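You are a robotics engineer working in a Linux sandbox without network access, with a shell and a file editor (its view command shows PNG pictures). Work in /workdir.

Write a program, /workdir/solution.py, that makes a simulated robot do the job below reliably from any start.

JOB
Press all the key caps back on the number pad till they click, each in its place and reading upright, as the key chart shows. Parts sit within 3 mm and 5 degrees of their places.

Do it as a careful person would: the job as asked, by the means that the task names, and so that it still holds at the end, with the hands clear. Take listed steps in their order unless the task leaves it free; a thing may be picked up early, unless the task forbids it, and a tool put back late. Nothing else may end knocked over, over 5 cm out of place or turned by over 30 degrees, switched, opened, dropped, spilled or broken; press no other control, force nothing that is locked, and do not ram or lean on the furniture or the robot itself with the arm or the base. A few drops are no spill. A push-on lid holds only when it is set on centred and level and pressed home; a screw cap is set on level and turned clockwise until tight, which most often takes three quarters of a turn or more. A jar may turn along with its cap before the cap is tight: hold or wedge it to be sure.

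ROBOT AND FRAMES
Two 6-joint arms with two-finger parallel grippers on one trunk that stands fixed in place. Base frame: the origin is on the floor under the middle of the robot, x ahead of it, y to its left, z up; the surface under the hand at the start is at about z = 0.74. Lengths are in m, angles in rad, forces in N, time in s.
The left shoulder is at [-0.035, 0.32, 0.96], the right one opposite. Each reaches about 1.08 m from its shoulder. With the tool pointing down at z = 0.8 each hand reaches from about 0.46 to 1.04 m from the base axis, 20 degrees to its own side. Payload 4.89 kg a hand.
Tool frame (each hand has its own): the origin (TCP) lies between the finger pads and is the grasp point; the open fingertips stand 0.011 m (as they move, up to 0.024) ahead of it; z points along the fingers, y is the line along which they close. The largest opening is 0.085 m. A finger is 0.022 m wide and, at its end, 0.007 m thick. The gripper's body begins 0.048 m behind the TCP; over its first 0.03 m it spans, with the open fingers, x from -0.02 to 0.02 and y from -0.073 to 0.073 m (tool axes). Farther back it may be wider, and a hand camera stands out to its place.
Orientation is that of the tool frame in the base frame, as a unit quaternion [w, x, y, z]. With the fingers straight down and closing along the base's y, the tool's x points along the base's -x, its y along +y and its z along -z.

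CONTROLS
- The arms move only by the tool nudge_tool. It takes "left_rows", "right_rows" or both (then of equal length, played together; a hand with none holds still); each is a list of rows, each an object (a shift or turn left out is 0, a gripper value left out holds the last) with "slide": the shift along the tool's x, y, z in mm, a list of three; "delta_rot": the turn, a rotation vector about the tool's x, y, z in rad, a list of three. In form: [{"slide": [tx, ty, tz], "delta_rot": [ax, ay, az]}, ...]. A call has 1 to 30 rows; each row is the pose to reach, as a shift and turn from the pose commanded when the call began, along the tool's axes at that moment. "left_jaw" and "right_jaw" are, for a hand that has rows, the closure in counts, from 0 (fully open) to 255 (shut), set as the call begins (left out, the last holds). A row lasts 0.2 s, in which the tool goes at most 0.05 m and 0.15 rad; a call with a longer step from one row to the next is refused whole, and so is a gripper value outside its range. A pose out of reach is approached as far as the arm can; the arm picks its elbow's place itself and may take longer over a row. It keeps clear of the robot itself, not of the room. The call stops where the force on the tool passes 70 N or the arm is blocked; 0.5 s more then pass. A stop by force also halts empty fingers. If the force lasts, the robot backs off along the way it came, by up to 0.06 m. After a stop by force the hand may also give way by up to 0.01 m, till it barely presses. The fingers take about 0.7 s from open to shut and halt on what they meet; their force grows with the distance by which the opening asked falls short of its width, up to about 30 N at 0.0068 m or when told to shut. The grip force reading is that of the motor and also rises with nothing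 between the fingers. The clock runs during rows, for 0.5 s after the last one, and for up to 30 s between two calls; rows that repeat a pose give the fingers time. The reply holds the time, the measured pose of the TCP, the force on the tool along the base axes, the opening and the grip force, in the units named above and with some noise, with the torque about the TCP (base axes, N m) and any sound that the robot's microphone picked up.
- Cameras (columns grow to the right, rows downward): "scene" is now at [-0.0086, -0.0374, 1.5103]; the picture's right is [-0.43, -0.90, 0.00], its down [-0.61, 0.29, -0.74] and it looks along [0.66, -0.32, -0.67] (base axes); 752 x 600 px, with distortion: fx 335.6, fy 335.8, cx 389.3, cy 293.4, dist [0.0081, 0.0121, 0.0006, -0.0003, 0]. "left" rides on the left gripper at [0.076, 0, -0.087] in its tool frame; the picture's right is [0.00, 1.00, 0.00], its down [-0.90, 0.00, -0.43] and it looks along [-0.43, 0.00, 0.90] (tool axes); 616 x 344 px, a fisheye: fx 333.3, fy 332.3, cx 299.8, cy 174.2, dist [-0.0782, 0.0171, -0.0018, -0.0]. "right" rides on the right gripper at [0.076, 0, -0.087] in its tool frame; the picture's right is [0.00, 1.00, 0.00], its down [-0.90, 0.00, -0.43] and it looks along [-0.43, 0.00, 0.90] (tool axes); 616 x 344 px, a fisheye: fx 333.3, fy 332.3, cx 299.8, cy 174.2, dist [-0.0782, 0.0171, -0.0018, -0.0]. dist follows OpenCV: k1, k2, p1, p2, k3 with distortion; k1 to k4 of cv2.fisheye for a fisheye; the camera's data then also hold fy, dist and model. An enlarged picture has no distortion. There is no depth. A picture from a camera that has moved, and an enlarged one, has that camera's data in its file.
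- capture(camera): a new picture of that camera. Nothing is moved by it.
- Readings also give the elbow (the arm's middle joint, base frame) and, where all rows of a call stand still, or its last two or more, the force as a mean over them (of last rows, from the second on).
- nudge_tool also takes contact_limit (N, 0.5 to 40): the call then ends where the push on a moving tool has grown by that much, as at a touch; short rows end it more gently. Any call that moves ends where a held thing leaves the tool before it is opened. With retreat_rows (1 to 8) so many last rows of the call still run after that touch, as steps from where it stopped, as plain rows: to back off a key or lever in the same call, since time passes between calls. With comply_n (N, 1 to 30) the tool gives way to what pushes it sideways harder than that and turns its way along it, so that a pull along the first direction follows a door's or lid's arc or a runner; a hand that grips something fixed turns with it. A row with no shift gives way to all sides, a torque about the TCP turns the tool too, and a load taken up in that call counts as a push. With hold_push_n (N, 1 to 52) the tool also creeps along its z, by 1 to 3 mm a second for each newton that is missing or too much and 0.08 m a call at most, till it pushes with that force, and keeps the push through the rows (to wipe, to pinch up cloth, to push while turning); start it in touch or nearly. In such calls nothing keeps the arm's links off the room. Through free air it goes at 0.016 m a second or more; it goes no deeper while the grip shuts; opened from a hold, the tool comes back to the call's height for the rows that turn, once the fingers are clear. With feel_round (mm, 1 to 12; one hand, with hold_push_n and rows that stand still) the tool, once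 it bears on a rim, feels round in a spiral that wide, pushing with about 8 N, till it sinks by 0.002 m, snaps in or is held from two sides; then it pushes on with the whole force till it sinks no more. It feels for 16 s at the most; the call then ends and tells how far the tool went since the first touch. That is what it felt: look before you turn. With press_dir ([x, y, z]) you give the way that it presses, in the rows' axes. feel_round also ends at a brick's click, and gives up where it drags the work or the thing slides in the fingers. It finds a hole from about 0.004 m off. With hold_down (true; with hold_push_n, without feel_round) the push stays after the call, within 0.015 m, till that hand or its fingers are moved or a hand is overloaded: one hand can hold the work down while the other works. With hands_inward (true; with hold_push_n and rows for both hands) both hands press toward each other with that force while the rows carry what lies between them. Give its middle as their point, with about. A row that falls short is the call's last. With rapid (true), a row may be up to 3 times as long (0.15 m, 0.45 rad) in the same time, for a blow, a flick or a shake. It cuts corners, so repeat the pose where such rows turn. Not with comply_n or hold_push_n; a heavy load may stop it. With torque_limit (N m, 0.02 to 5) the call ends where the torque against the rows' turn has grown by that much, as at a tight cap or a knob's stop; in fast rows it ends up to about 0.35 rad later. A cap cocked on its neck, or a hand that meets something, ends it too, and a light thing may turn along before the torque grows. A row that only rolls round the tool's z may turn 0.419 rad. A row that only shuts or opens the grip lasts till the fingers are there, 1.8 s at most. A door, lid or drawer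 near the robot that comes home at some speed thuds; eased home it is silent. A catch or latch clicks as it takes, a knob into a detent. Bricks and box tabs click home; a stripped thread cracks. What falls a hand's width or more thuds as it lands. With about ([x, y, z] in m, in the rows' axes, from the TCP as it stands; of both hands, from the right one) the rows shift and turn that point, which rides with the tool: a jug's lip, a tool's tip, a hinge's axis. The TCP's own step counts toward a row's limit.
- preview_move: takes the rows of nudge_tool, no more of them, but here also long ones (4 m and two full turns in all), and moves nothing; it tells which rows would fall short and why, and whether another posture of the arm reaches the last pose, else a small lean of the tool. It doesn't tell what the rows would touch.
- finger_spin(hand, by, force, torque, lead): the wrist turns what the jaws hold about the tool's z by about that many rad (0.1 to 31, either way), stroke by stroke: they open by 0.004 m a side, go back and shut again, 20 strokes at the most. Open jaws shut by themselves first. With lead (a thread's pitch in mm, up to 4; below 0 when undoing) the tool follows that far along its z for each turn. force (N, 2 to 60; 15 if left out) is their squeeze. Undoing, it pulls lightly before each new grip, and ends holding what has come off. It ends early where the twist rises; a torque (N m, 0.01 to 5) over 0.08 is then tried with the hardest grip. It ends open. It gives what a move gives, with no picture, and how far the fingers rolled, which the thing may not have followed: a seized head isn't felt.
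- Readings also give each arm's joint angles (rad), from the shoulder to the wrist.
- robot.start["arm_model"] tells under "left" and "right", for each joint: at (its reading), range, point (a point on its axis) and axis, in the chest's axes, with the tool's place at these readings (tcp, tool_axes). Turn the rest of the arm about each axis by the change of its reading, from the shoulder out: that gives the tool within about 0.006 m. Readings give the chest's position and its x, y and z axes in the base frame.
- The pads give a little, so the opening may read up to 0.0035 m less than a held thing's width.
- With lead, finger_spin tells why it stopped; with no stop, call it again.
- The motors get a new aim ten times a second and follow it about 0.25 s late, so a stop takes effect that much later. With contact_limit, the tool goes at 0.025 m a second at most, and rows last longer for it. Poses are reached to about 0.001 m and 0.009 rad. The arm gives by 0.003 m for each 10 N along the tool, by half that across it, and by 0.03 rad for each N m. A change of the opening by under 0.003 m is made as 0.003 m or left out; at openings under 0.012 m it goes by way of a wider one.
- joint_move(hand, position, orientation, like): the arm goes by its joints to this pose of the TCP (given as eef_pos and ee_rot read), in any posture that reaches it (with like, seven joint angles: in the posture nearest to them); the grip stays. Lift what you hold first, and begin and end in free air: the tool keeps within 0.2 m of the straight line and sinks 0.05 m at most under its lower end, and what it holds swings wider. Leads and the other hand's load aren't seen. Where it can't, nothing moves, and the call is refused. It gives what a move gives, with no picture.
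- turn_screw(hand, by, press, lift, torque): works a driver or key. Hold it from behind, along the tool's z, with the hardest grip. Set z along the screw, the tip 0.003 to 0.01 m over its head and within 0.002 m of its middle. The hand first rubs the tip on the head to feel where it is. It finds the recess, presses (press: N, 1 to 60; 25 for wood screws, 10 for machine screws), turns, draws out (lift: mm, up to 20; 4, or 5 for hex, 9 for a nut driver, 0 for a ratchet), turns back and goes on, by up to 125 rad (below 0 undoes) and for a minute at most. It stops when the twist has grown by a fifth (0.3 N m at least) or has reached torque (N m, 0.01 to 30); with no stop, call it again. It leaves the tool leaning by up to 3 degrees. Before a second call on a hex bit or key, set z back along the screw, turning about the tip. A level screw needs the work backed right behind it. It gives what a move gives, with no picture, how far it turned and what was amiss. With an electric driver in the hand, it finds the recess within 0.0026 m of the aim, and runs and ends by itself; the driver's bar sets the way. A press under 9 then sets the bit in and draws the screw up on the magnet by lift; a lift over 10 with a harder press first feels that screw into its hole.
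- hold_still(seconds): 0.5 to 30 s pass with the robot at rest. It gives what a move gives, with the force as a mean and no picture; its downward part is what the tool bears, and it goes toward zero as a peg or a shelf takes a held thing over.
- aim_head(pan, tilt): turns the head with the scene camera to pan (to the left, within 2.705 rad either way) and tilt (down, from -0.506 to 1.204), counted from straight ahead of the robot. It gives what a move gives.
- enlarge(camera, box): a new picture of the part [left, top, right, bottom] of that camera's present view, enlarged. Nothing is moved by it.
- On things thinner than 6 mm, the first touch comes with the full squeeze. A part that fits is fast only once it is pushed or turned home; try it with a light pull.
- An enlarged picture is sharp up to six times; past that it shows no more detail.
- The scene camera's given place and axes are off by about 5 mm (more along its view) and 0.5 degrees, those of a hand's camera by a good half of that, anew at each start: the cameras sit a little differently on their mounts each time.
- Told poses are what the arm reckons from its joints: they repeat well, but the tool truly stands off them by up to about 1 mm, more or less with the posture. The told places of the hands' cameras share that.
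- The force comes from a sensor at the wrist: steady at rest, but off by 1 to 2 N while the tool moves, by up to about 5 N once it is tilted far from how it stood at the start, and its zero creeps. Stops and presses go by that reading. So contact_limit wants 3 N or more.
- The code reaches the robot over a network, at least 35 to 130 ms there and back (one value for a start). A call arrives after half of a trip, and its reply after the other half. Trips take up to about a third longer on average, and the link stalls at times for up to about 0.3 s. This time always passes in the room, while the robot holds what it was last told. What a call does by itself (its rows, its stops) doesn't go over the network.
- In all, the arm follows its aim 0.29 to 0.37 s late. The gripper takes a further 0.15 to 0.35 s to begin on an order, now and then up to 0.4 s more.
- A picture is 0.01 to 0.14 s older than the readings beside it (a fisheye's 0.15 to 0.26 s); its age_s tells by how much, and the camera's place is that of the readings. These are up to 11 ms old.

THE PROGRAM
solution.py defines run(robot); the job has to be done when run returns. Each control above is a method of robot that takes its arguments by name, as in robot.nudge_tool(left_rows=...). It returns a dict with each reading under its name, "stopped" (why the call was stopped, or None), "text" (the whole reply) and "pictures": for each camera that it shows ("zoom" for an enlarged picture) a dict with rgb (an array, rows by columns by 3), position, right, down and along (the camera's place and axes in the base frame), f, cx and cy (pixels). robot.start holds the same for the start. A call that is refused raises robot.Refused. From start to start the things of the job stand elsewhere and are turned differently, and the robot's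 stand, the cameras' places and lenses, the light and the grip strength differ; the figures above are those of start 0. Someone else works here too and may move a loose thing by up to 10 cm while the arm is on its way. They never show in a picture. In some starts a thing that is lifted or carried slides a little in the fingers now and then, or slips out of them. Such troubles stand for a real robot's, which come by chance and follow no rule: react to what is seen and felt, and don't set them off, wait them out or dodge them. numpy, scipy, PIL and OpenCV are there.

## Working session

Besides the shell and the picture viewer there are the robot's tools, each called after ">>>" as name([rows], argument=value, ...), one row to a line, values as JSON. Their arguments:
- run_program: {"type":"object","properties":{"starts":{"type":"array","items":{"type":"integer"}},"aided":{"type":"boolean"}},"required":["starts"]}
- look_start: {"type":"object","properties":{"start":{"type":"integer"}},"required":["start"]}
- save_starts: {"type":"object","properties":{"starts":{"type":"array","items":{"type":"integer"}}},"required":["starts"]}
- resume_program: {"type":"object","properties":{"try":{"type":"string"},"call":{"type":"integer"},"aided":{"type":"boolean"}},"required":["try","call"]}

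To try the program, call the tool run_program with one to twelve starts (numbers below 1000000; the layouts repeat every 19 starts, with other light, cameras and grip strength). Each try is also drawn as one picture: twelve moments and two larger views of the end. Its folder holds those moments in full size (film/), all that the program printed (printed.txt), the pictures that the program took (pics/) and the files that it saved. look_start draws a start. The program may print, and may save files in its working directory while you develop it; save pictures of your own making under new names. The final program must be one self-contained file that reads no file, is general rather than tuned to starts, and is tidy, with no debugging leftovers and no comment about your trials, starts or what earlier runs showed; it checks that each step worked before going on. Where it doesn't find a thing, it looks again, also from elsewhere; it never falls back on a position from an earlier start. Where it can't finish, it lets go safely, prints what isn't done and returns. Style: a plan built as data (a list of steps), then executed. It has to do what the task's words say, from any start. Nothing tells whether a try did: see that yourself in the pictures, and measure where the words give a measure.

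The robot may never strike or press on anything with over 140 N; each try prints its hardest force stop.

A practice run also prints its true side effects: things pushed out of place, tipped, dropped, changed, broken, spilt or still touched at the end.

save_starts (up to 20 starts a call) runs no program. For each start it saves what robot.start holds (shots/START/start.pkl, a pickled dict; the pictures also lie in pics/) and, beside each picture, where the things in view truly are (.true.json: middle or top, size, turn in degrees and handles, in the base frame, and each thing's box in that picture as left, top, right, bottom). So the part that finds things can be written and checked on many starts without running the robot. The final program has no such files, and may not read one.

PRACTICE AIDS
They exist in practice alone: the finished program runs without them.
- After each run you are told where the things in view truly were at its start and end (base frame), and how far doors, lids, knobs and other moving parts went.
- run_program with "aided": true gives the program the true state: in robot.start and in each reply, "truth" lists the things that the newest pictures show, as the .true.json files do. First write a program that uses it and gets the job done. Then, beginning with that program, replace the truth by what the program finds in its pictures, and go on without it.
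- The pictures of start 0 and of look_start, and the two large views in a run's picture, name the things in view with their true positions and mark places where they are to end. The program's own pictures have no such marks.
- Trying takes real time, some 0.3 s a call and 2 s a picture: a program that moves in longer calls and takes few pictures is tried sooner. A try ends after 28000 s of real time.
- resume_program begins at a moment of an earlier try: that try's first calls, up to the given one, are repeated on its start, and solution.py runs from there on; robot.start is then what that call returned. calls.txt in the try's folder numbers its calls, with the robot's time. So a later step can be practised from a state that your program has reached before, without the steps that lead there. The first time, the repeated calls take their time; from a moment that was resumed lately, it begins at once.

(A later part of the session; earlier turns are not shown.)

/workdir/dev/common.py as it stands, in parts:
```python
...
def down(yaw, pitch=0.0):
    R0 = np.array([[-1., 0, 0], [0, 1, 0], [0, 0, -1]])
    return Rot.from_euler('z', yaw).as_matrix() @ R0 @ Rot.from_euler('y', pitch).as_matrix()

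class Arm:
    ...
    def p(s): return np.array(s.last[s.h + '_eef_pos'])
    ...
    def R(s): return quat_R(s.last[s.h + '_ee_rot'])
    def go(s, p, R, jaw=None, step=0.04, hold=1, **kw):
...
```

View /tmp/a.png

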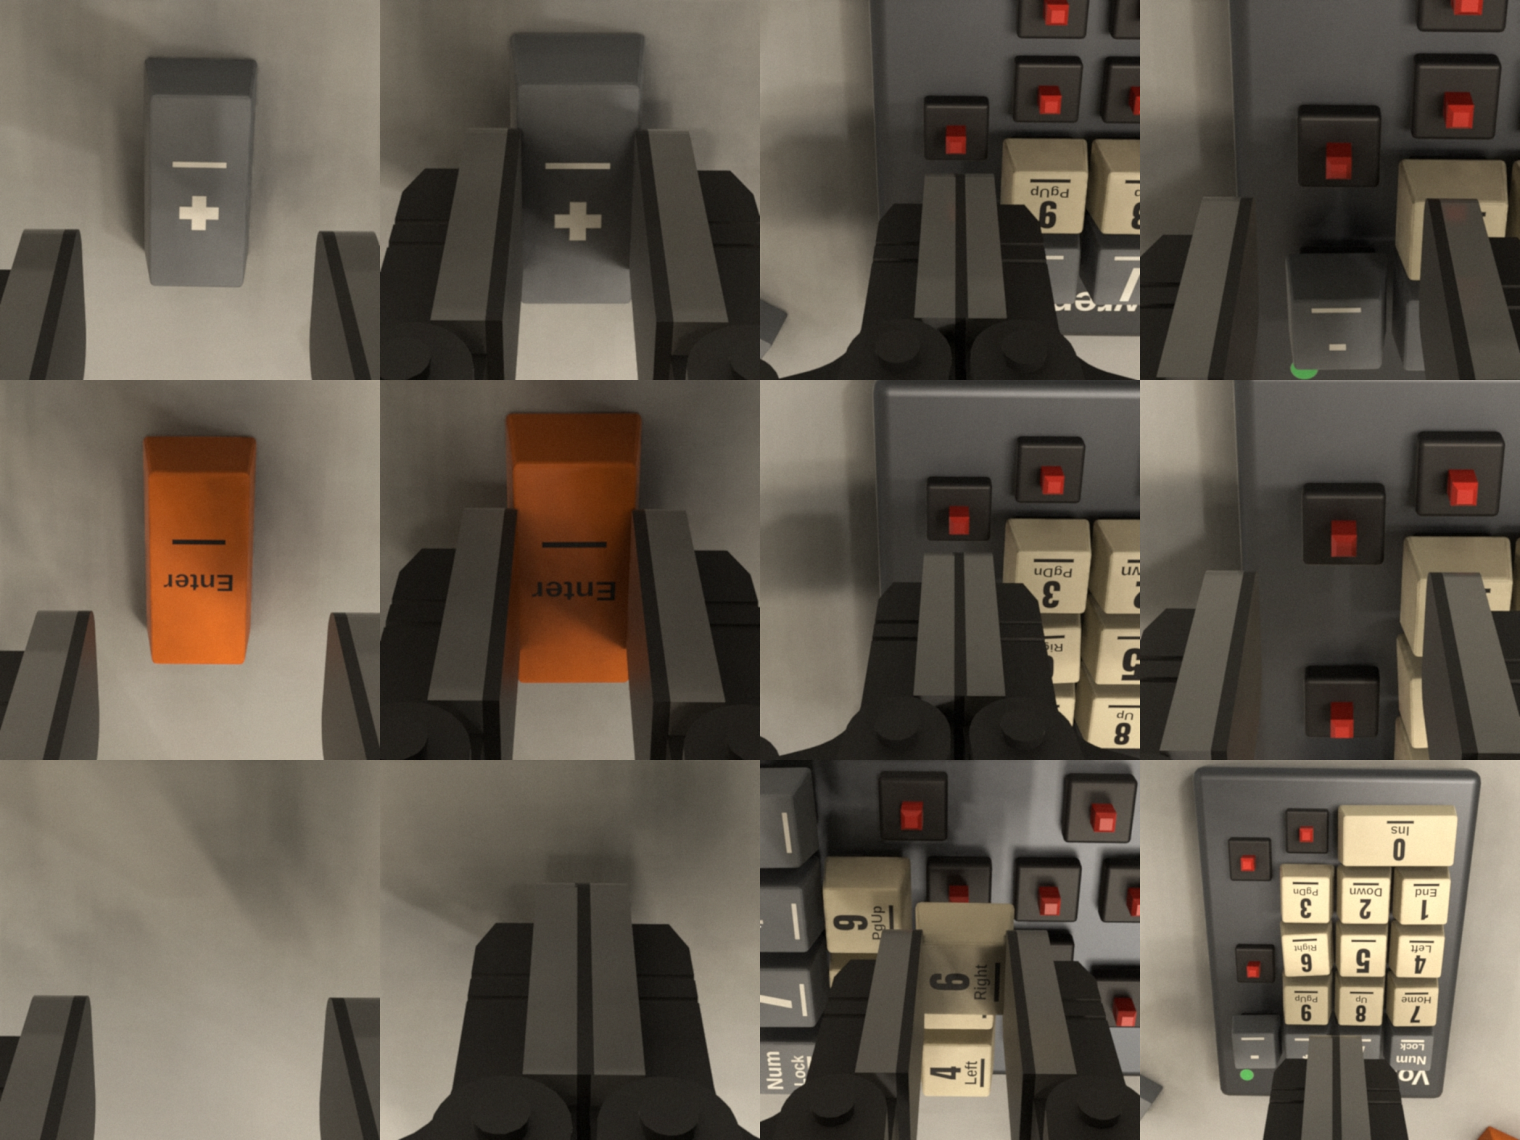

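```bash
cd /workdir; cat dev/common.py > solution.py; cat >> solution.py <<'EOF'

def wrap(a): return (a + np.pi) % (2 * np.pi) - np.pi

def run(robot):
    A = Arm(robot, 'right')
    shots = []
    log = open('log.txt', 'w')
    def tru(name):
        for t in robot.capture(camera='right')['truth']:
            if t['name'][:-8] == name: return t
    def ex(r): return [l for l in r['text'].split('\n') if not l.startswith(('left', 'right', 'clock', 'chest', 'head'))]
    T0 = {t['name'][:-8]: t for t in robot.start['truth']}
    A.go([0.6, -0.5, 0.90], down(0))
    for name in ('plus', 'enter', 'zero'):
        t = T0[name]
        for k, depth in [(0, 3), (0, 3), (0, 4), (0, 2.5), (1, 3), (1, 3), (1, 4)]:
            C = np.array(t['centre'][:2]); head = np.radians(t['yaw'] + 90)
            g = head + (k + (name == 'zero')) * np.pi / 2
            g = (g + np.pi / 2) % np.pi - np.pi / 2
            z = 0.7757 - depth / 1000
            A.go([*A.p[:2], 0.82], A.R, jaw=165 if k == 0 else 110)
            A.go([*C, 0.80], down(g), hold=2)
            A.go([*C, z], down(g), hold=1)
            e1 = np.round((A.p - [*C, z]) * 1000, 1)
            r = A.last = robot.nudge_tool(right_rows=[dict(slide=[0, 0, 0])] * 4, right_jaw=255)
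            gap = r['right_finger_gap']
            r = A.go([*C, 0.815], down(g)); s = [r['right_finger_gap'], ex(r)]
            r = A.go([C[0] - 0.05, C[1], 0.815], down(g)); s += [r['right_finger_gap'], ex(r)]
            r = A.go([*C, 0.815], down(g)); s += [r['right_finger_gap'], ex(r)]
            t1 = tru(name)
            A.go([*C, z + 0.001], down(g))
            A.last = robot.nudge_tool(right_rows=[dict(slide=[0, 0, 0])] * 3, right_jaw=165 if k == 0 else 110)
            A.go([*C, 0.815], down(g))
            t = tru(name)
            print(name, k, depth, e1, gap, s, t1['centre'], t1['yaw'], t1['tilt'], t['centre'], t['yaw'], t['tilt'], file=log, flush=True)
EOF
```

```text
(no output)
```

>>> run_program(starts=[0], aided=true)

```text
start 0: the program ran to its end; ended at 313 s after 253 calls; force stops 0; side effects: none; picture: runs/008_start0/film.png
truly, at the start (base frame, m): num lock key cap middle [0.556, -0.338, 0.746], turned -63.0 degrees; slash key cap middle [0.879, -0.495, 0.746], turned 97.0 degrees; star key cap middle [0.653, -0.357, 0.746], turned 89.0 degrees; minus key cap middle [0.861, -0.625, 0.746], turned 57.0 degrees; seven key cap middle [0.672, -0.583, 0.746], turned -103.0 degrees; eight key cap middle [0.701, -0.524, 0.746], turned -4.0 degrees; nine key cap middle [0.643, -0.204, 0.746], turned -15.0 degrees; plus key cap middle [0.83, -0.533, 0.746], turned -36.0 degrees; four key cap middle [0.742, -0.525, 0.746], turned 69.0 degrees; five key cap middle [0.756, -0.646, 0.746], turned -46.0 degrees; six key cap middle [0.715, -0.569, 0.746], turned 161.0 degrees; one key cap middle [0.615, -0.371, 0.746], turned -175.0 degrees; two key cap middle [0.791, -0.339, 0.746], turned 150.0 degrees; three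 key cap middle [0.717, -0.268, 0.746], turned 120.0 degrees; enter key cap middle [0.873, -0.355, 0.746], turned -28.0 degrees; zero key cap middle [0.719, -0.352, 0.746], turned 156.0 degrees
truly, at the end (base frame, m): num lock key cap middle [0.556, -0.338, 0.746], turned -63.0 degrees; slash key cap middle [0.879, -0.495, 0.746], turned 97.0 degrees; star key cap middle [0.653, -0.357, 0.746], turned 89.0 degrees; minus key cap middle [0.861, -0.625, 0.746], turned 57.0 degrees; seven key cap middle [0.672, -0.583, 0.746], turned -103.0 degrees; eight key cap middle [0.701, -0.524, 0.746], turned -4.0 degrees; nine key cap middle [0.643, -0.204, 0.746], turned -15.0 degrees; plus key cap middle [0.831, -0.534, 0.746], turned -36.0 degrees; four key cap middle [0.742, -0.525, 0.746], turned 69.0 degrees; five key cap middle [0.756, -0.646, 0.746], turned -46.0 degrees; six key cap middle [0.715, -0.569, 0.746], turned 161.0 degrees; one key cap middle [0.615, -0.371, 0.746], turned -175.0 degrees; two key cap middle [0.791, -0.339, 0.746], turned 150.0 degrees; three key cap middle [0.717, -0.268, 0.746], turned 120.0 degrees; enter key cap middle [0.878, -0.356, 0.746], turned -28.0 degrees; zero key cap middle [0.71, -0.344, 0.746], turned 159.0 degrees
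```

```bash
cd /workdir; cat runs/008_start0/log.txt
```

```text
plus 0 3 [ 1.  -0.4  0.7] 0.0152 [0.0152, [], 0.0152, [], 0.0152, []] [0.829, -0.532, 0.788] -36.0 0 [0.831, -0.532, 0.746] -36.0 0
plus 0 3 [-0.8  0.1  0.4] 0.0152 [0.0152, [], 0.0152, [], 0.0152, []] [0.831, -0.532, 0.788] -36.0 0 [0.83, -0.532, 0.746] -36.0 0
plus 0 4 [-0.8 -0.2 -0.2] 0.0156 [0.0156, [], 0.0156, [], 0.0156, []] [0.831, -0.531, 0.789] -36.0 1 [0.83, -0.532, 0.746] -36.0 0
plus 0 2.5 [ 0.1 -0.1  0.5] 0.0148 [0.0148, [], 0.0148, [], 0.0148, []] [0.83, -0.532, 0.787] -36.0 1 [0.829, -0.532, 0.746] -36.0 0
plus 1 3 [-0.5  0.5  0.3] 0.0335 [0.0335, [], 0.0335, [], 0.0335, []] [0.829, -0.532, 0.788] -36.0 1 [0.83, -0.532, 0.746] -36.0 0
plus 1 3 [-0.6  0.   0. ] 0.0335 [0.0339, [], 0.0339, [], 0.0339, []] [0.831, -0.532, 0.788] -36.0 0 [0.83, -0.533, 0.746] -36.0 0
plus 1 4 [-0.1  0.  -0.1] 0.0339 [0.0339, [], 0.0339, [], 0.0339, []] [0.83, -0.533, 0.789] -36.0 0 [0.831, -0.534, 0.746] -36.0 0
enter 0 3 [-0.1  0.1  0.2] 0.0152 [0.0152, [], 0.0152, [], 0.0152, []] [0.873, -0.354, 0.788] -28.0 1 [0.873, -0.355, 0.746] -28.0 0
enter 0 3 [-0.6  0.   0.3] 0.0152 [0.0152, [], 0.0152, [], 0.0152, []] [0.873, -0.355, 0.789] -28.0 0 [0.873, -0.354, 0.746] -28.0 0
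enter 0 4 [ 0.   0.  -0.5] 0.0156 [0.0156, [], 0.0156, [], 0.0156, []] [0.873, -0.353, 0.79] -28.0 0 [0.873, -0.355, 0.746] -28.0 0
enter 0 2.5 [-0.7  0.5 -0.4] 0.0152 [0.0152, [], 0.0152, [], 0.0152, []] [0.873, -0.355, 0.788] -28.0 1 [0.873, -0.355, 0.746] -28.0 0
enter 1 3 [-1.2 -0.4  0.5] 0.0335 [0.0335, [], 0.0335, [], 0.0335, []] [0.873, -0.354, 0.788] -28.0 0 [0.875, -0.355, 0.746] -28.0 0
enter 1 3 [-0.7  0.3 -1.1] 0.0339 [0.0339, [], 0.0339, [], 0.0339, []] [0.875, -0.355, 0.789] -28.0 0 [0.877, -0.355, 0.746] -28.0 0
enter 1 4 [ 0.   0.6 -0.5] 0.0343 [0.0343, [], 0.0343, [], 0.0343, []] [0.877, -0.355, 0.79] -28.0 0 [0.878, -0.356, 0.746] -28.0 0
zero 0 3 [ 0.5  0.1 -1.1] 0.0156 [0.0156, [], 0.0156, [], 0.0156, []] [0.719, -0.352, 0.79] 156.0 0 [0.719, -0.351, 0.746] 156.0 0
zero 0 3 [ 0.3 -0.5 -0.2] 0.0152 [0.0152, [], 0.0152, [], 0.0152, []] [0.718, -0.351, 0.788] 156.0 0 [0.719, -0.351, 0.746] 156.0 0
zero 0 4 [0.  0.4 0.1] 0.0156 [0.0156, [], 0.0156, [], 0.0156, []] [0.719, -0.351, 0.789] 156.0 1 [0.719, -0.35, 0.746] 156.0 0
zero 0 2.5 [ 0.  -0.4 -0.8] 0.0152 [0.0152, [], 0.0152, [], 0.0152, []] [0.719, -0.35, 0.789] 156.0 1 [0.72, -0.349, 0.746] 156.0 0
zero 1 3 [0.2 0.2 0.7] 0.0 [0.0, ['stopped in row 2 (right hand): the held thing left the tool; the commanded pose is now the measured one'], 0.0, [], 0.0, []] [0.716, -0.347, 0.746] 159.0 0 [0.712, -0.345, 0.746] 159.0 0
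zero 1 3 [-0.2 -0.1  0.1] 0.0339 [0.0339, [], 0.0339, [], 0.0339, []] [0.712, -0.345, 0.789] 159.0 0 [0.71, -0.344, 0.746] 159.0 0
zero 1 4 [ 0.3 -0.4  0.3] 0.0343 [0.0343, [], 0.0343, [], 0.0343, []] [0.71, -0.344, 0.789] 159.0 0 [0.71, -0.344, 0.746] 159.0 0
```

```bash
cd /workdir; ls . dev runs
python3 - <<'EOF'
import pickle, numpy as np
from scipy.spatial.transform import Rotation as Rot
for i in range(19):
    d=pickle.load(open(f'/workdir/shots/{i}/start.pkl','rb'))
    q=d['right_ee_rot']; R=Rot.from_quat([*q[1:],q[0]]).as_matrix(); p=d['pictures']['right']
    Rc=np.array([p['right'],p['down'],p['along']]).T
    s=d['pictures']['scene']
    a=s['along']; t=(0.74-s['position'][2])/a[2]
    print(i,np.round(d['right_eef_pos'],2),np.round(d['left_eef_pos'],2),np.round(R.T@(p['position']-d['right_eef_pos']),4),np.round(R.T@Rc[:,2],3),p['f'],p['cx'],p['cy'],p['rgb'].shape[:2],np.round(s['position']+t*a,2)[:2],s['f'],round(d['right_joint angles'][6],2), np.round(Rot.from_matrix(R).as_euler('xyz',degrees=True)))
EOF
```

```text
.:
dev
pics
runs
shots
solution.py
start0

dev:
common.py
fit1.py
mont.py

runs:
002_start1
003_start0
004_start0
005_start0
006_start0
007_start0
008_start0
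0 [ 0.41 -0.5   1.06] [ 0.38 -0.07  1.08] [ 0.0757  0.0004 -0.0863] [-0.428 -0.001  0.904] 333.3 299.8 174.2 (344, 616) [ 0.75 -0.4 ] 335.6 -0.6 [-180.    0. -180.]
1 [ 0.42 -0.5   1.06] [ 0.47 -0.09  1.01] [ 0.0756 -0.     -0.0864] [-0.43  -0.002  0.903] 333.3 299.8 174.2 (344, 616) [ 0.54 -0.43] 389.3 -0.59 [-180.   -0. -180.]
2 [ 0.36 -0.54  1.01] [ 0.55 -0.08  1.  ] [ 0.076   0.0007 -0.0865] [-0.43   0.001  0.903] 333.3 299.8 174.2 (344, 616) [ 0.73 -0.39] 293.0 -0.81 [-180.   -0. -180.]
3 [ 0.45 -0.47  1.08] [ 0.47 -0.09  1.08] [ 0.0759  0.0005 -0.0867] [-0.429 -0.001  0.903] 333.3 299.8 174.2 (344, 616) [ 0.51 -0.42] 328.8 -0.48 [180.   0. 180.]
4 [ 0.53 -0.58  0.99] [ 0.47 -0.04  1.  ] [ 0.0756  0.0001 -0.0865] [-0.429 -0.002  0.904] 333.3 299.8 174.2 (344, 616) [ 0.41 -0.5 ] 361.6 -0.61 [ 180.    0. -180.]
5 [ 0.38 -0.48  1.01] [ 0.56 -0.04  0.99] [ 0.0768 -0.0006 -0.0864] [-0.431 -0.001  0.902] 333.3 299.8 174.2 (344, 616) [ 0.55 -0.4 ] 308.1 -0.6 [180.   0. 180.]
6 [ 0.42 -0.47  0.99] [ 0.47 -0.04  1.01] [ 0.0769 -0.0004 -0.0862] [-0.431  0.002  0.902] 333.3 299.8 174.2 (344, 616) [ 0.65 -0.38] 322.1 -0.51 [180.   0. 180.]
7 [ 0.37 -0.47  1.09] [ 0.47 -0.07  1.07] [ 0.0761  0.0008 -0.0864] [-0.431 -0.001  0.902] 333.3 299.8 174.2 (344, 616) [ 0.77 -0.39] 295.7 -0.59 [ 180.    0. -180.]
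8 [ 0.52 -0.55  1.08] [ 0.56 -0.02  1.07] [ 0.0765  0.0004 -0.0866] [-0.43  -0.002  0.903] 333.3 299.8 174.2 (344, 616) [ 0.64 -0.44] 350.4 -0.56 [180.   0. 180.]
9 [ 0.44 -0.46  0.99] [ 0.47 -0.08  0.99] [ 0.0767  0.0002 -0.0863] [-0.43  -0.     0.903] 333.3 299.8 174.2 (344, 616) [ 0.59 -0.47] 389.3 -0.47 [180.   0. 180.]
10 [ 0.43 -0.52  1.06] [ 0.47 -0.08  0.98] [ 0.0769 -0.0004 -0.0863] [-0.43   0.     0.903] 333.3 299.8 174.2 (344, 616) [ 0.77 -0.38] 302.5 -0.61 [-180.    0. -180.]
11 [ 0.55 -0.57  1.06] [ 0.47 -0.05  1.02] [ 0.0767 -0.0007 -0.0865] [-0.43  -0.002  0.903] 333.3 299.8 174.2 (344, 616) [ 0.5  -0.43] 354.0 -0.56 [180.   0. 180.]
12 [ 0.5  -0.59  1.  ] [ 0.56 -0.08  1.08] [ 0.0769  0.0001 -0.0864] [-0.429  0.     0.903] 333.3 299.8 174.2 (344, 616) [ 0.73 -0.37] 363.3 -0.65 [180.   0. 180.]
13 [ 0.49 -0.54  1.09] [ 0.56 -0.03  1.05] [ 0.0761  0.0006 -0.0867] [-0.43  -0.001  0.903] 333.3 299.8 174.2 (344, 616) [ 0.52 -0.45] 364.4 -0.57 [180.   0. 180.]
14 [ 0.48 -0.59  1.01] [ 0.56 -0.03  0.98] [ 0.0762 -0.0004 -0.0866] [-0.43  -0.001  0.903] 333.3 299.8 174.2 (344, 616) [ 0.69 -0.33] 335.2 -0.69 [-180.    0. -180.]
15 [ 0.41 -0.53  1.02] [ 0.56 -0.04  0.99] [ 0.0764  0.0005 -0.0865] [-0.43   0.     0.903] 333.3 299.8 174.2 (344, 616) [ 0.65 -0.46] 386.3 -0.68 [-180.   -0. -180.]
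16 [ 0.37 -0.57  1.  ] [ 0.56 -0.06  1.03] [ 0.0762 -0.001  -0.0865] [-0.429  0.     0.903] 333.3 299.8 174.2 (344, 616) [ 0.62 -0.43] 313.2 -0.84 [-180.   -0. -180.]
17 [ 0.46 -0.59  0.99] [ 0.47 -0.08  0.98] [ 0.076   0.0004 -0.0865] [-0.43   0.001  0.902] 333.3 299.8 174.2 (344, 616) [ 0.65 -0.43] 391.5 -0.71 [180.   0. 180.]
18 [ 0.45 -0.49  1.06] [ 0.56 -0.03  1.03] [ 0.0765 -0.0006 -0.0867] [-0.429  0.     0.903] 333.3 299.8 174.2 (344, 616) [ 0.65 -0.45] 359.5 -0.52 [180.   0. 180.]
```

```bash
cd /workdir; python3 - <<'EOF'
import pickle, json, numpy as np, sys
sys.path.insert(0,'dev')
from common import *
from scipy.optimize import least_squares
d=pickle.load(open('shots/0/start.pkl','rb')); M=d['arm_model']['right']
def fk(q):
    R=np.eye(3);t=np.zeros(3)
    for a,p,qq,q0 in zip(M['axis'],M['point'],q,M['at']):
        r=Rot.from_rotvec(np.array(a)*(qq-q0)).as_matrix(); p=np.array(p)
        t=t+R@(p-r@p); R=R@r
    return R@M['tcp']+t+[0,0,0.96], R@np.array(M['tool_axes']).T
def ik(p,R):
    def f(q):
        a,b=fk(q); return np.r_[a-p,0.2*Rot.from_matrix(b.T@R).as_rotvec(),q[2]]
    s=least_squares(f,[-0.4,0.44,0,2.1,2.6,1.57,-0.43]); return s.x,s.cost
L=[]
for i in range(19):
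    T={}
    for c in ['scene','left','right']:
        for t in json.load(open(f'shots/{i}/pics/000_{c}.true.json'))['things']: T[t['name']]=t
    C=np.array([t['centre'] for t in T.values()])
    r=np.hypot(C[:,0]-0.06,C[:,1]+0.42)
    D=np.linalg.norm(C[:,None]-C[None],axis=2)+np.eye(len(C))
    q,c=ik(np.r_[C[r.argmin(),:2],0.772],down(0)); q2,c2=ik(np.r_[C[r.argmax(),:2],0.85],down(0))
    print(i,'near',C[r.argmin(),:2],round(r.min(),3),np.round(q[[0,1,3,4]],2),'far',round(r.max(),3),np.round(q2[[0,1,3,4]],2),round(c2,6),'min sep',D.min().round(3))
for z in (0.772,0.85,1.05):
  for r in (0.2,0.24,0.28,0.8,0.85,0.9):
    q,c=ik(np.array([0.06+r,-0.42,z]),down(0)); print(z,r,np.round(q[[0,1,3,4]],2),round(c,6))
S=pickle.load(open('runs/007_start0/shots.pkl','rb'))
X=np.array([s['R'].T@(s['pictures']['zoom']['position']-s['p']) for s in S])*1000
print(X.mean(0),X.std(0),X.min(0),X.max(0))
EOF
```

```text
0 near [ 0.556 -0.338] 0.503 [-0.11  0.43  2.15  2.58] far 0.827 [-0.41  0.94  0.94  1.88] 0.0 min sep 0.04
1 near [ 0.342 -0.422] 0.282 [-0.5   0.05  2.76  2.81] far 0.689 [-0.39  0.62  1.53  2.15] 0.0 min sep 0.047
2 near [ 0.522 -0.476] 0.465 [-0.41  0.37  2.26  2.63] far 0.819 [-0.27  0.92  0.98  1.9 ] 0.0 min sep 0.043
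3 near [ 0.372 -0.312] 0.33 [-0.08  0.15  2.63  2.78] far 0.681 [0.13 0.6  1.56 2.16] 0.0 min sep 0.048
4 near [ 0.436 -0.437] 0.376 [-0.41  0.23  2.51  2.73] far 0.676 [-0.48  0.6   1.57  2.17] 0.0 min sep 0.043
5 near [ 0.4   -0.271] 0.371 [0.04 0.22 2.52 2.74] far 0.733 [-0.62  0.71  1.36  2.08] 0.0 min sep 0.042
6 near [ 0.497 -0.331] 0.446 [-0.1   0.34  2.31  2.66] far 0.809 [0.03 0.89 1.04 1.92] 0.0 min sep 0.047
7 near [ 0.58  -0.629] 0.56 [-0.62  0.52  1.98  2.5 ] far 0.849 [-0.09  1.    0.82  1.82] 0.0 min sep 0.039
8 near [ 0.42  -0.369] 0.364 [-0.24  0.21  2.54  2.75] far 0.771 [0.02 0.8  1.21 2.01] 0.0 min sep 0.044
9 near [ 0.406 -0.482] 0.352 [-0.57  0.19  2.57  2.76] far 0.806 [-0.54  0.88  1.05  1.93] 0.0 min sep 0.049
10 near [ 0.576 -0.569] 0.537 [-0.53  0.48  2.05  2.54] far 0.817 [0.   0.91 0.99 1.9 ] 0.0 min sep 0.041
11 near [ 0.353 -0.337] 0.305 [-0.18  0.1   2.7   2.8 ] far 0.701 [-0.64  0.64  1.48  2.13] 0.0 min sep 0.048
12 near [ 0.564 -0.594] 0.533 [-0.59  0.48  2.07  2.54] far 0.833 [-0.17  0.95  0.91  1.86] 0.0 min sep 0.047
13 near [ 0.495 -0.363] 0.439 [-0.18  0.33  2.33  2.66] far 0.753 [-0.54  0.76  1.28  2.04] 0.0 min sep 0.047
14 near [ 0.51  -0.461] 0.452 [-0.39  0.35  2.3   2.65] far 0.833 [-0.56  0.96  0.91  1.86] 0.0 min sep 0.049
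15 near [ 0.518 -0.452] 0.459 [-0.37  0.36  2.28  2.64] far 0.798 [0.   0.86 1.09 1.95] 0.0 min sep 0.04
16 near [ 0.474 -0.411] 0.414 [-0.31  0.29  2.4   2.69] far 0.753 [-0.53  0.75  1.29  2.04] 0.0 min sep 0.054
17 near [ 0.503 -0.477] 0.447 [-0.43  0.34  2.31  2.65] far 0.772 [-0.55  0.8   1.21  2.  ] 0.0 min sep 0.043
18 near [ 0.471 -0.594] 0.446 [-0.71  0.34  2.31  2.65] far 0.82 [0.13 0.92 0.98 1.9 ] 0.0 min sep 0.053
0.772 0.2 [-0.73 -0.29  2.98  2.69] 0.0
0.772 0.24 [-0.59 -0.07  2.88  2.8 ] 0.0
0.772 0.28 [-0.5   0.04  2.77  2.81] 0.0
0.772 0.8 [-0.17  0.95  1.13  2.08] 0.0
0.772 0.85 [-0.16  1.08  0.87  1.95] 0.0
0.772 0.9 [-0.15  1.26  0.5   1.76] 0.0
0.85 0.2 [-0.73 -0.82  2.8   1.99] 0.0
0.85 0.24 [-0.59 -0.53  2.74  2.21] 0.0
0.85 0.28 [-0.5  -0.33  2.66  2.33] 0.0
0.85 0.8 [-0.17  0.87  1.08  1.94] 0.0
0.85 0.85 [-0.16  1.01  0.81  1.82] 0.0
0.85 0.9 [-0.15  1.21  0.4   1.61] 0.0
1.05 0.2 [-0.73 -0.91  2.3   1.38] 0.0
1.05 0.24 [-0.59 -0.76  2.27  1.51] 0.0
1.05 0.28 [-0.5  -0.62  2.22  1.61] 0.0
1.05 0.8 [-0.17  0.78  0.72  1.5 ] 0.0
1.05 0.85 [-0.16  1.03  0.25  1.28] 0.0
1.05 0.9 [-0.16  1.17 -0.    1.27] 0.000288
[ 75.95228966   0.19407048 -86.48410675] [0.47368003 0.5464042  0.23896063] [ 75.25387213  -0.91674455 -87.17891146] [ 77.07700888   1.04637891 -86.05436804]
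```

```bash
cd /workdir; python3 - <<'EOF'
import pickle, json, numpy as np, sys
sys.path.insert(0,'dev')
from common import *
S=pickle.load(open('runs/007_start0/shots.pkl','rb'))
np.set_printoptions(suppress=True,linewidth=200)
for s in S[:40]:
    z=s['pictures']['zoom']; R=s['R']; Rc=np.array([z['right'],z['down'],z['along']]).T
    print(np.round(s['p'],3), int(np.degrees(np.arctan2(-R[1,0],-R[0,0]))), np.round(1000*R.T@(z['position']-s['p']),1), np.round(1000*Rc.T@(z['position']-s['p']),1), np.round((R.T@Rc)[:,2],4), np.round((R.T@Rc)[0,0],4))
EOF
```

```text
[ 0.556 -0.337  0.8  ] 26 [ 75.6   0.1 -86.9] [  -0.   -31.2 -110.9] [-0.4282 -0.0012  0.9037] -0.0013
[ 0.556 -0.338  0.773] 27 [ 75.5   0.1 -86.5] [   0.2  -31.1 -110.5] [-0.429   0.0008  0.9034] 0.0007
[ 0.796 -0.411  0.815] 0 [ 75.4   0.5 -86.5] [   0.4  -30.8 -110.5] [-0.4307 -0.0014  0.9025] 0.0006
[ 0.796 -0.411  0.812] 0 [ 75.7   0.6 -86.3] [   0.4  -31.4 -110.4] [-0.4287 -0.0017  0.9035] -0.0007
[ 0.796 -0.411  0.813] 0 [ 75.8   0.5 -86.5] [   0.5  -31.2 -110.7] [-0.4301 -0.0006  0.9027] 0.0005
[ 0.879 -0.495  0.8  ] -82 [ 76.3   0.6 -86.5] [   0.4  -31.6 -111. ] [-0.4305 -0.0014  0.9026] -0.0009
[ 0.879 -0.495  0.773] -83 [ 76.9   0.8 -86.2] [   0.5  -32.4 -110.9] [-0.4302 -0.0022  0.9027] -0.0009
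[ 0.797 -0.43   0.814] 89 [ 75.8  -0.6 -86.7] [  -0.5  -31.2 -110.9] [-0.43    0.0014  0.9028] -0.001
[ 0.797 -0.43   0.811] 90 [ 75.9  -0.3 -86.3] [  -0.3  -31.3 -110.5] [-0.4308  0.0007  0.9024] -0.001
[ 0.796 -0.43   0.812] 89 [ 75.5  -0.4 -87. ] [  -0.4  -30.7 -111. ] [-0.4299  0.0006  0.9029] -0.0002
[ 0.653 -0.356  0.8  ] 89 [ 75.9  -0.5 -86.7] [  -0.5  -31.3 -110.9] [-0.4297  0.0006  0.903 ] 0.0002
[ 0.653 -0.357  0.773] 89 [ 75.5  -0.5 -86.4] [  -0.5  -31.  -110.5] [-0.4299  0.0001  0.9029] -0.0002
[ 0.796 -0.45   0.815] -90 [ 76.8   0.7 -86.4] [   0.6  -32.1 -111. ] [-0.4303 -0.002   0.9026] 0.0011
[ 0.797 -0.449  0.812] -90 [ 76.7   0.7 -86.4] [   0.5  -32.  -111. ] [-0.4305 -0.0018  0.9026] -0.0012
[ 0.797 -0.449  0.813] -89 [ 76.9   0.4 -86.8] [   0.3  -31.9 -111.5] [-0.4315 -0.0006  0.9021] -0.001
[ 0.861 -0.626  0.8  ] 57 [ 75.3  -0.1 -86.9] [  -0.1  -30.9 -110.7] [-0.4277  0.0005  0.9039] -0.0008
[ 0.861 -0.625  0.773] 57 [ 75.6  -0.4 -86.4] [  -0.3  -31.1 -110.4] [-0.4296  0.0017  0.9029] -0.0011
[ 0.796 -0.469  0.815] -89 [ 77.    0.8 -86.5] [   0.5  -32.2 -111.2] [-0.4309 -0.0026  0.9024] -0.0016
[ 0.797 -0.468  0.812] -89 [ 76.4   0.6 -86.4] [   0.4  -31.9 -110.8] [-0.4298 -0.001   0.9029] -0.0019
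[ 0.796 -0.468  0.813] -89 [ 77.1   0.2 -87. ] [   0.2  -32.  -111.8] [-0.4314 -0.0004  0.9022] 0.0004
[ 0.672 -0.583  0.8  ] -12 [ 76.    0.7 -86.5] [   0.6  -31.4 -110.8] [-0.4299 -0.0007  0.9028] -0.0017
[ 0.672 -0.583  0.773] -12 [ 75.7   0.7 -86.6] [   0.4  -31.3 -110.6] [-0.4281 -0.0028  0.9037] -0.0014
[ 0.777 -0.411  0.814] 0 [ 75.9   0.4 -86.1] [   0.2  -31.5 -110.4] [-0.4299 -0.0009  0.9029] -0.001
[ 0.778 -0.41   0.812] 0 [ 75.9   0.8 -86.4] [   0.9  -31.4 -110.6] [-0.4295  0.0007  0.903 ] -0.0001
[ 0.778 -0.411  0.813] 0 [ 75.7   0.2 -86.6] [   0.2  -31.1 -110.7] [-0.4297  0.      0.903 ] -0.0014
[ 0.702 -0.524  0.8  ] 86 [ 75.6  -0.4 -86.3] [  -0.3  -31.3 -110.4] [-0.4292  0.0013  0.9033] -0.0006
[ 0.7   -0.524  0.772] 85 [ 75.8  -0.8 -86.4] [  -0.7  -31.3 -110.6] [-0.4305  0.0006  0.9026] 0.0002
[ 0.777 -0.43   0.815] 0 [ 75.9   0.7 -86.6] [   0.6  -31.5 -110.8] [-0.4286 -0.0011  0.9036] -0.0017
[ 0.777 -0.43   0.812] 0 [ 75.6   0.6 -86.5] [   0.5  -31.2 -110.5] [-0.4289 -0.0009  0.9034] -0.0005
[ 0.778 -0.43   0.814] 0 [ 75.6   0.5 -86.1] [   0.5  -31.3 -110.2] [-0.4292  0.0007  0.9032] -0.0011
[ 0.642 -0.205  0.799] 75 [ 75.8  -0.4 -86.5] [  -0.3  -31.1 -110.7] [-0.4309  0.0005  0.9024] -0.0004
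[ 0.643 -0.204  0.774] 74 [ 75.6  -0.2 -86.4] [  -0.2  -31.2 -110.5] [-0.4293  0.0005  0.9031] -0.0006
[ 0.778 -0.449  0.814] 0 [ 75.9   0.7 -86.9] [   0.6  -31.4 -111. ] [-0.4279 -0.0003  0.9038] -0.0018
[ 0.777 -0.449  0.811] 0 [ 75.8   0.8 -86.3] [   0.6  -31.4 -110.5] [-0.4291 -0.0018  0.9032] -0.0016
[ 0.778 -0.449  0.813] 0 [ 76.    0.8 -87. ] [   0.6  -31.4 -111.2] [-0.4288 -0.0016  0.9034] -0.0013
[ 0.83  -0.533  0.8  ] 54 [ 75.7  -0.3 -86.1] [  -0.3  -31.4 -110.2] [-0.4296  0.0008  0.9031] -0.0012
[ 0.831 -0.533  0.773] 53 [ 75.7  -0.  -86.2] [  -0.1  -31.3 -110.3] [-0.43    0.0003  0.9028] -0.0019
[ 0.768 -0.468  0.815] 0 [ 76.    0.4 -86.5] [   0.3  -31.7 -110.7] [-0.428  -0.0004  0.9038] -0.0018
[ 0.768 -0.468  0.812] 0 [ 75.6   0.4 -86.2] [   0.2  -31.4 -110.3] [-0.4285 -0.0014  0.9035] -0.0016
[ 0.768 -0.468  0.814] 0 [ 75.6   0.8 -86.5] [   0.6  -31.2 -110.6] [-0.4288 -0.0014  0.9034] -0.0016
```

```bash
cd /workdir
cat > dev/base.py <<'EOF'
import time
import cv2
import numpy as np
from scipy.optimize import least_squares
from scipy.spatial.transform import Rotation as Rot

MM = 0.001
TIP = 23.7 * MM
PITCH = 19.1 * MM
KEYS = {"num lock": (0, 0), "slash": (1, 0), "star": (2, 0), "minus": (3, 0),
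        "seven": (0, 1), "eight": (1, 1), "nine": (2, 1), "plus": (3, 1.5),
        "four": (0, 2), "five": (1, 2), "six": (2, 2),
        "one": (0, 3), "two": (1, 3), "three": (2, 3), "enter": (3, 3.5),
        "zero": (0.5, 4), "dot": (2, 4)}
GRID = np.array([(2 - r, 1.5 - c) for c, r in KEYS.values()]) * PITCH

def turn_z(a): return Rot.from_euler("z", a).as_matrix()
def wrap(a): return (a + np.pi) % (2 * np.pi) - np.pi
def tool_axes(yaw, pitch=0.0):
    return turn_z(yaw) @ np.diag([-1.0, 1.0, -1.0]) @ Rot.from_euler("y", pitch).as_matrix()

class View:
    def __init__(self, pic, p, R):
        self.rgb, self.f, self.c = pic["rgb"], pic["f"], np.array([pic["cx"], pic["cy"]])
        self.p, self.R = p, R
    def project(self, P):
        q = (np.asarray(P) - self.p) @ self.R
        return self.c + self.f * q[..., :2] / q[..., 2:]
    def on_level(self, uv, z):
        uv = np.asarray(uv, float)
        d = np.concatenate([(uv - self.c) / self.f, np.ones(uv.shape[:-1] + (1,))], -1) @ self.R.T
        return self.p + d * (z - self.p[2]) / d[..., 2:]

class Hand:
    def __init__(self, robot, side):
        self.robot, self.side, self.reply = robot, side, robot.start
        self.aim_p, self.aim_R = self.p, self.R
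        self.lens = robot.start["pictures"][side]
        axes = np.array([self.lens[k] for k in ("right", "down", "along")]).T
        self.mount_p = self.R.T @ (self.lens["position"] - self.p)
        self.mount_R = Rot.from_matrix(self.R.T @ axes).as_matrix()
        self.trace = []
    @property
    def p(self): return np.array(self.reply[self.side + "_eef_pos"])
    @property
    def R(self):
        w, x, y, z = self.reply[self.side + "_ee_rot"]
        return Rot.from_quat([x, y, z, w]).as_matrix()
    def go(self, p, yaw, pitch=0.0, jaw=None, step=0.04, rest=1, **kw):
        p = np.array(p, float)
        y0 = np.arctan2(-self.aim_R[0, 1], self.aim_R[1, 1])
        p0 = np.arctan2(self.aim_R[2, 0], -self.aim_R[2, 2])
        n = int(max(1, np.ceil(np.linalg.norm(p - self.aim_p) / step), np.ceil(np.hypot(yaw - y0, pitch - p0) / 0.13)))
        rows = []
        for t in list(np.arange(1, n + 1) / n) + [1] * rest:
            R = tool_axes(y0 + t * (yaw - y0), p0 + t * (pitch - p0))
            rows.append(dict(slide=(self.aim_R.T @ (p - self.aim_p) * t / MM).tolist(), delta_rot=Rot.from_matrix(self.aim_R.T @ R).as_rotvec().tolist()))
        if jaw is not None: kw[self.side + "_jaw"] = jaw
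        self.reply = self.robot.nudge_tool(**{self.side + "_rows": rows}, **kw)
        self.aim_p, self.aim_R = p, R
        if self.reply["stopped"]: self.aim_p, self.aim_R = self.p, self.R
        self.trace.append((self.aim_p, self.aim_R, self.p, self.R, self.reply["stopped"]))
        return self.reply
    def look(self, P, half):
        p, R = self.p + self.R @ self.mount_p, self.R @ self.mount_R
        q = R.T @ (np.asarray(P) - p)
        L = self.lens
        th = np.arctan2(np.hypot(q[0], q[1]), q[2])
        r = th * (1 + L["dist"][0] * th ** 2 + L["dist"][1] * th ** 4) / max(np.hypot(q[0], q[1]), 1e-9)
        h = min(L["f"] * np.arctan(half / np.linalg.norm(q)), 171)
        H, W = L["rgb"].shape[:2]
        u, v = np.clip(L["cx"] + L["f"] * r * q[0], h, W - h), np.clip(L["cy"] + L["fy"] * r * q[1], h, H - h)
        rep = self.robot.enlarge(camera=self.side, box=[int(u - h), int(v - h), int(u + h), int(v + h)])
        v = View(rep["pictures"]["zoom"], p, R)
        v.tool = self.p, self.R
        v.told = {k: x for k, x in rep["pictures"]["zoom"].items() if k != "rgb"}
        v.truth = rep.get("truth")
        return v
    def look_from(self, P, half, z, yaw=0.0, slant=0.25):
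        R = tool_axes(yaw)
        cam = R @ self.mount_p
        back = (z + cam[2] - P[2]) * np.tan(slant)
        xy = np.asarray(P[:2]) - cam[:2] - back * np.array([np.cos(yaw), np.sin(yaw)])
        d = xy - [0.06, -0.42]; r = np.linalg.norm(d)
        xy = [0.06, -0.42] + d / r * np.clip(r, 0.28, 0.8 if z > 0.9 else 0.88)
        self.go([*xy, z], yaw, rest=2)
        return self.look(P, half)

def red_spots(view, z):
    f = cv2.GaussianBlur(view.rgb.astype(np.float32), (0, 0), 1.0)
    mask = (f[..., 0] - f[..., 1:].max(-1) > 15) & (f[..., 0] > 1.8 * f[..., 1])
    n, _, st, mid = cv2.connectedComponentsWithStats(mask.astype(np.uint8))
    P = view.on_level(mid, z)
    area = st[:, 4] * (np.linalg.norm(P - view.p, axis=1) / view.f / MM) ** 2
    ok = (area > 10) & (area < 60) & (st[:, :2].min(1) > 0) & ((st[:, :2] + st[:, 2:4]).max(1) < 616)
    return mid[ok], P[ok]

def fit_grid(P):
    best = (0, None, None)
    P = P[:, :2]
    D = P[:, None] - P[None]
    near = np.abs(np.linalg.norm(D, axis=2) - PITCH) < 1.5 * MM
    if near.sum() < 8: return best
    a = np.angle(np.exp(4j * np.arctan2(D[near][:, 1], D[near][:, 0])).sum()) / 4
    for yaw in a + np.arange(4) * np.pi / 2:
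        G = GRID @ turn_z(yaw)[:2, :2].T
        for c in (P[:, None] - G[None]).reshape(-1, 2):
            d = np.linalg.norm(P[:, None] - (G + c)[None], axis=2)
            n = (d.min(0) < 4 * MM).sum()
            if n > best[0]: best = (n, c, wrap(yaw))
    return best
EOF
cat dev/base.py > solution.py; cat >> solution.py <<'EOF'

def run(robot):
    import pickle
    out = {}
    def keep(k, v): out.setdefault(k, []).append(dict(v.__dict__)); return v
    L, H = Hand(robot, 'left'), Hand(robot, 'right')
    L.go([0.42, 0.33, 1.10], 0.0)
    s = robot.start['pictures']['scene']
    mid = s['position'] + s['along'] * (0.74 - s['position'][2]) / s['along'][2]
    out['scene'] = robot.capture(camera='scene')['pictures']['scene']
    hsv = cv2.cvtColor(out['scene']['rgb'], cv2.COLOR_RGB2HSV)
    m = ((hsv[..., 0] > 5) & (hsv[..., 0] < 16) & (hsv[..., 1] > 170)).astype(np.uint8); m[:, :300] = 0
    n, _, st, ce = cv2.connectedComponentsWithStats(m); u, v = ce[1 + st[1:, 4].argmax()]
    out['chart'] = robot.enlarge(camera='scene', box=[int(u - 90), int(v - 85), int(u + 50), int(v + 35)])['pictures']['zoom']
    best = (0,)
    for i, dx in enumerate((-0.2, 0, 0.2)):
        for dy in (-0.22, 0, 0.22)[::(-1) ** i]:
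            v = keep('tiles', H.look_from(mid + [dx, dy, 0], 0.15, 1.05))
            g = fit_grid(red_spots(v, 0.7635)[1])
            if g[0] > best[0]: best = g
    print(best)
    pad = np.r_[best[1], 0.7635]
    H.go([*pad[:2], 0.92], 0, pitch=-0.7, rest=2)
    keep('chart_hand', H.look(pad + [0.21, -0.06, 0.09], 0.14))
    for yaw, z in [(0, 0.9), (1.57, 0.88), (1.57, 0.81), (0.8, 0.81), (0, 0.81), (-0.8, 0.81), (-1.57, 0.81), (-1.57, 0.88)]:
        keep('pad', H.look_from(pad, 0.06, z, yaw, 0.3))
    T = robot.start['truth']
    H.go([*H.p[:2], 0.85], 0, jaw=165)
    out['touch'] = []
    for k, t in enumerate(T):
        C = np.array(t['centre'])
        H.go([*C[:2], 0.82], 0, jaw=165)
        v = H.look_from(C, 0.035, 0.80, 0, 0.35); v.name = t['name']; keep('caps', v)
        if k % 3 == 0:
            H.go([*C[:2], 0.783], 0, jaw=255, rest=4)
            r = H.go([*C[:2], 0.770], 0, step=0.001, contact_limit=3, rest=0)
            out['touch'].append((t['name'], H.p, r['right_ft_force']))
        H.go([*H.p[:2], 0.82], 0)
    out['trace'] = H.trace
    pickle.dump(out, open('data.pkl', 'wb'))
EOF
```

```text
(no output)
```

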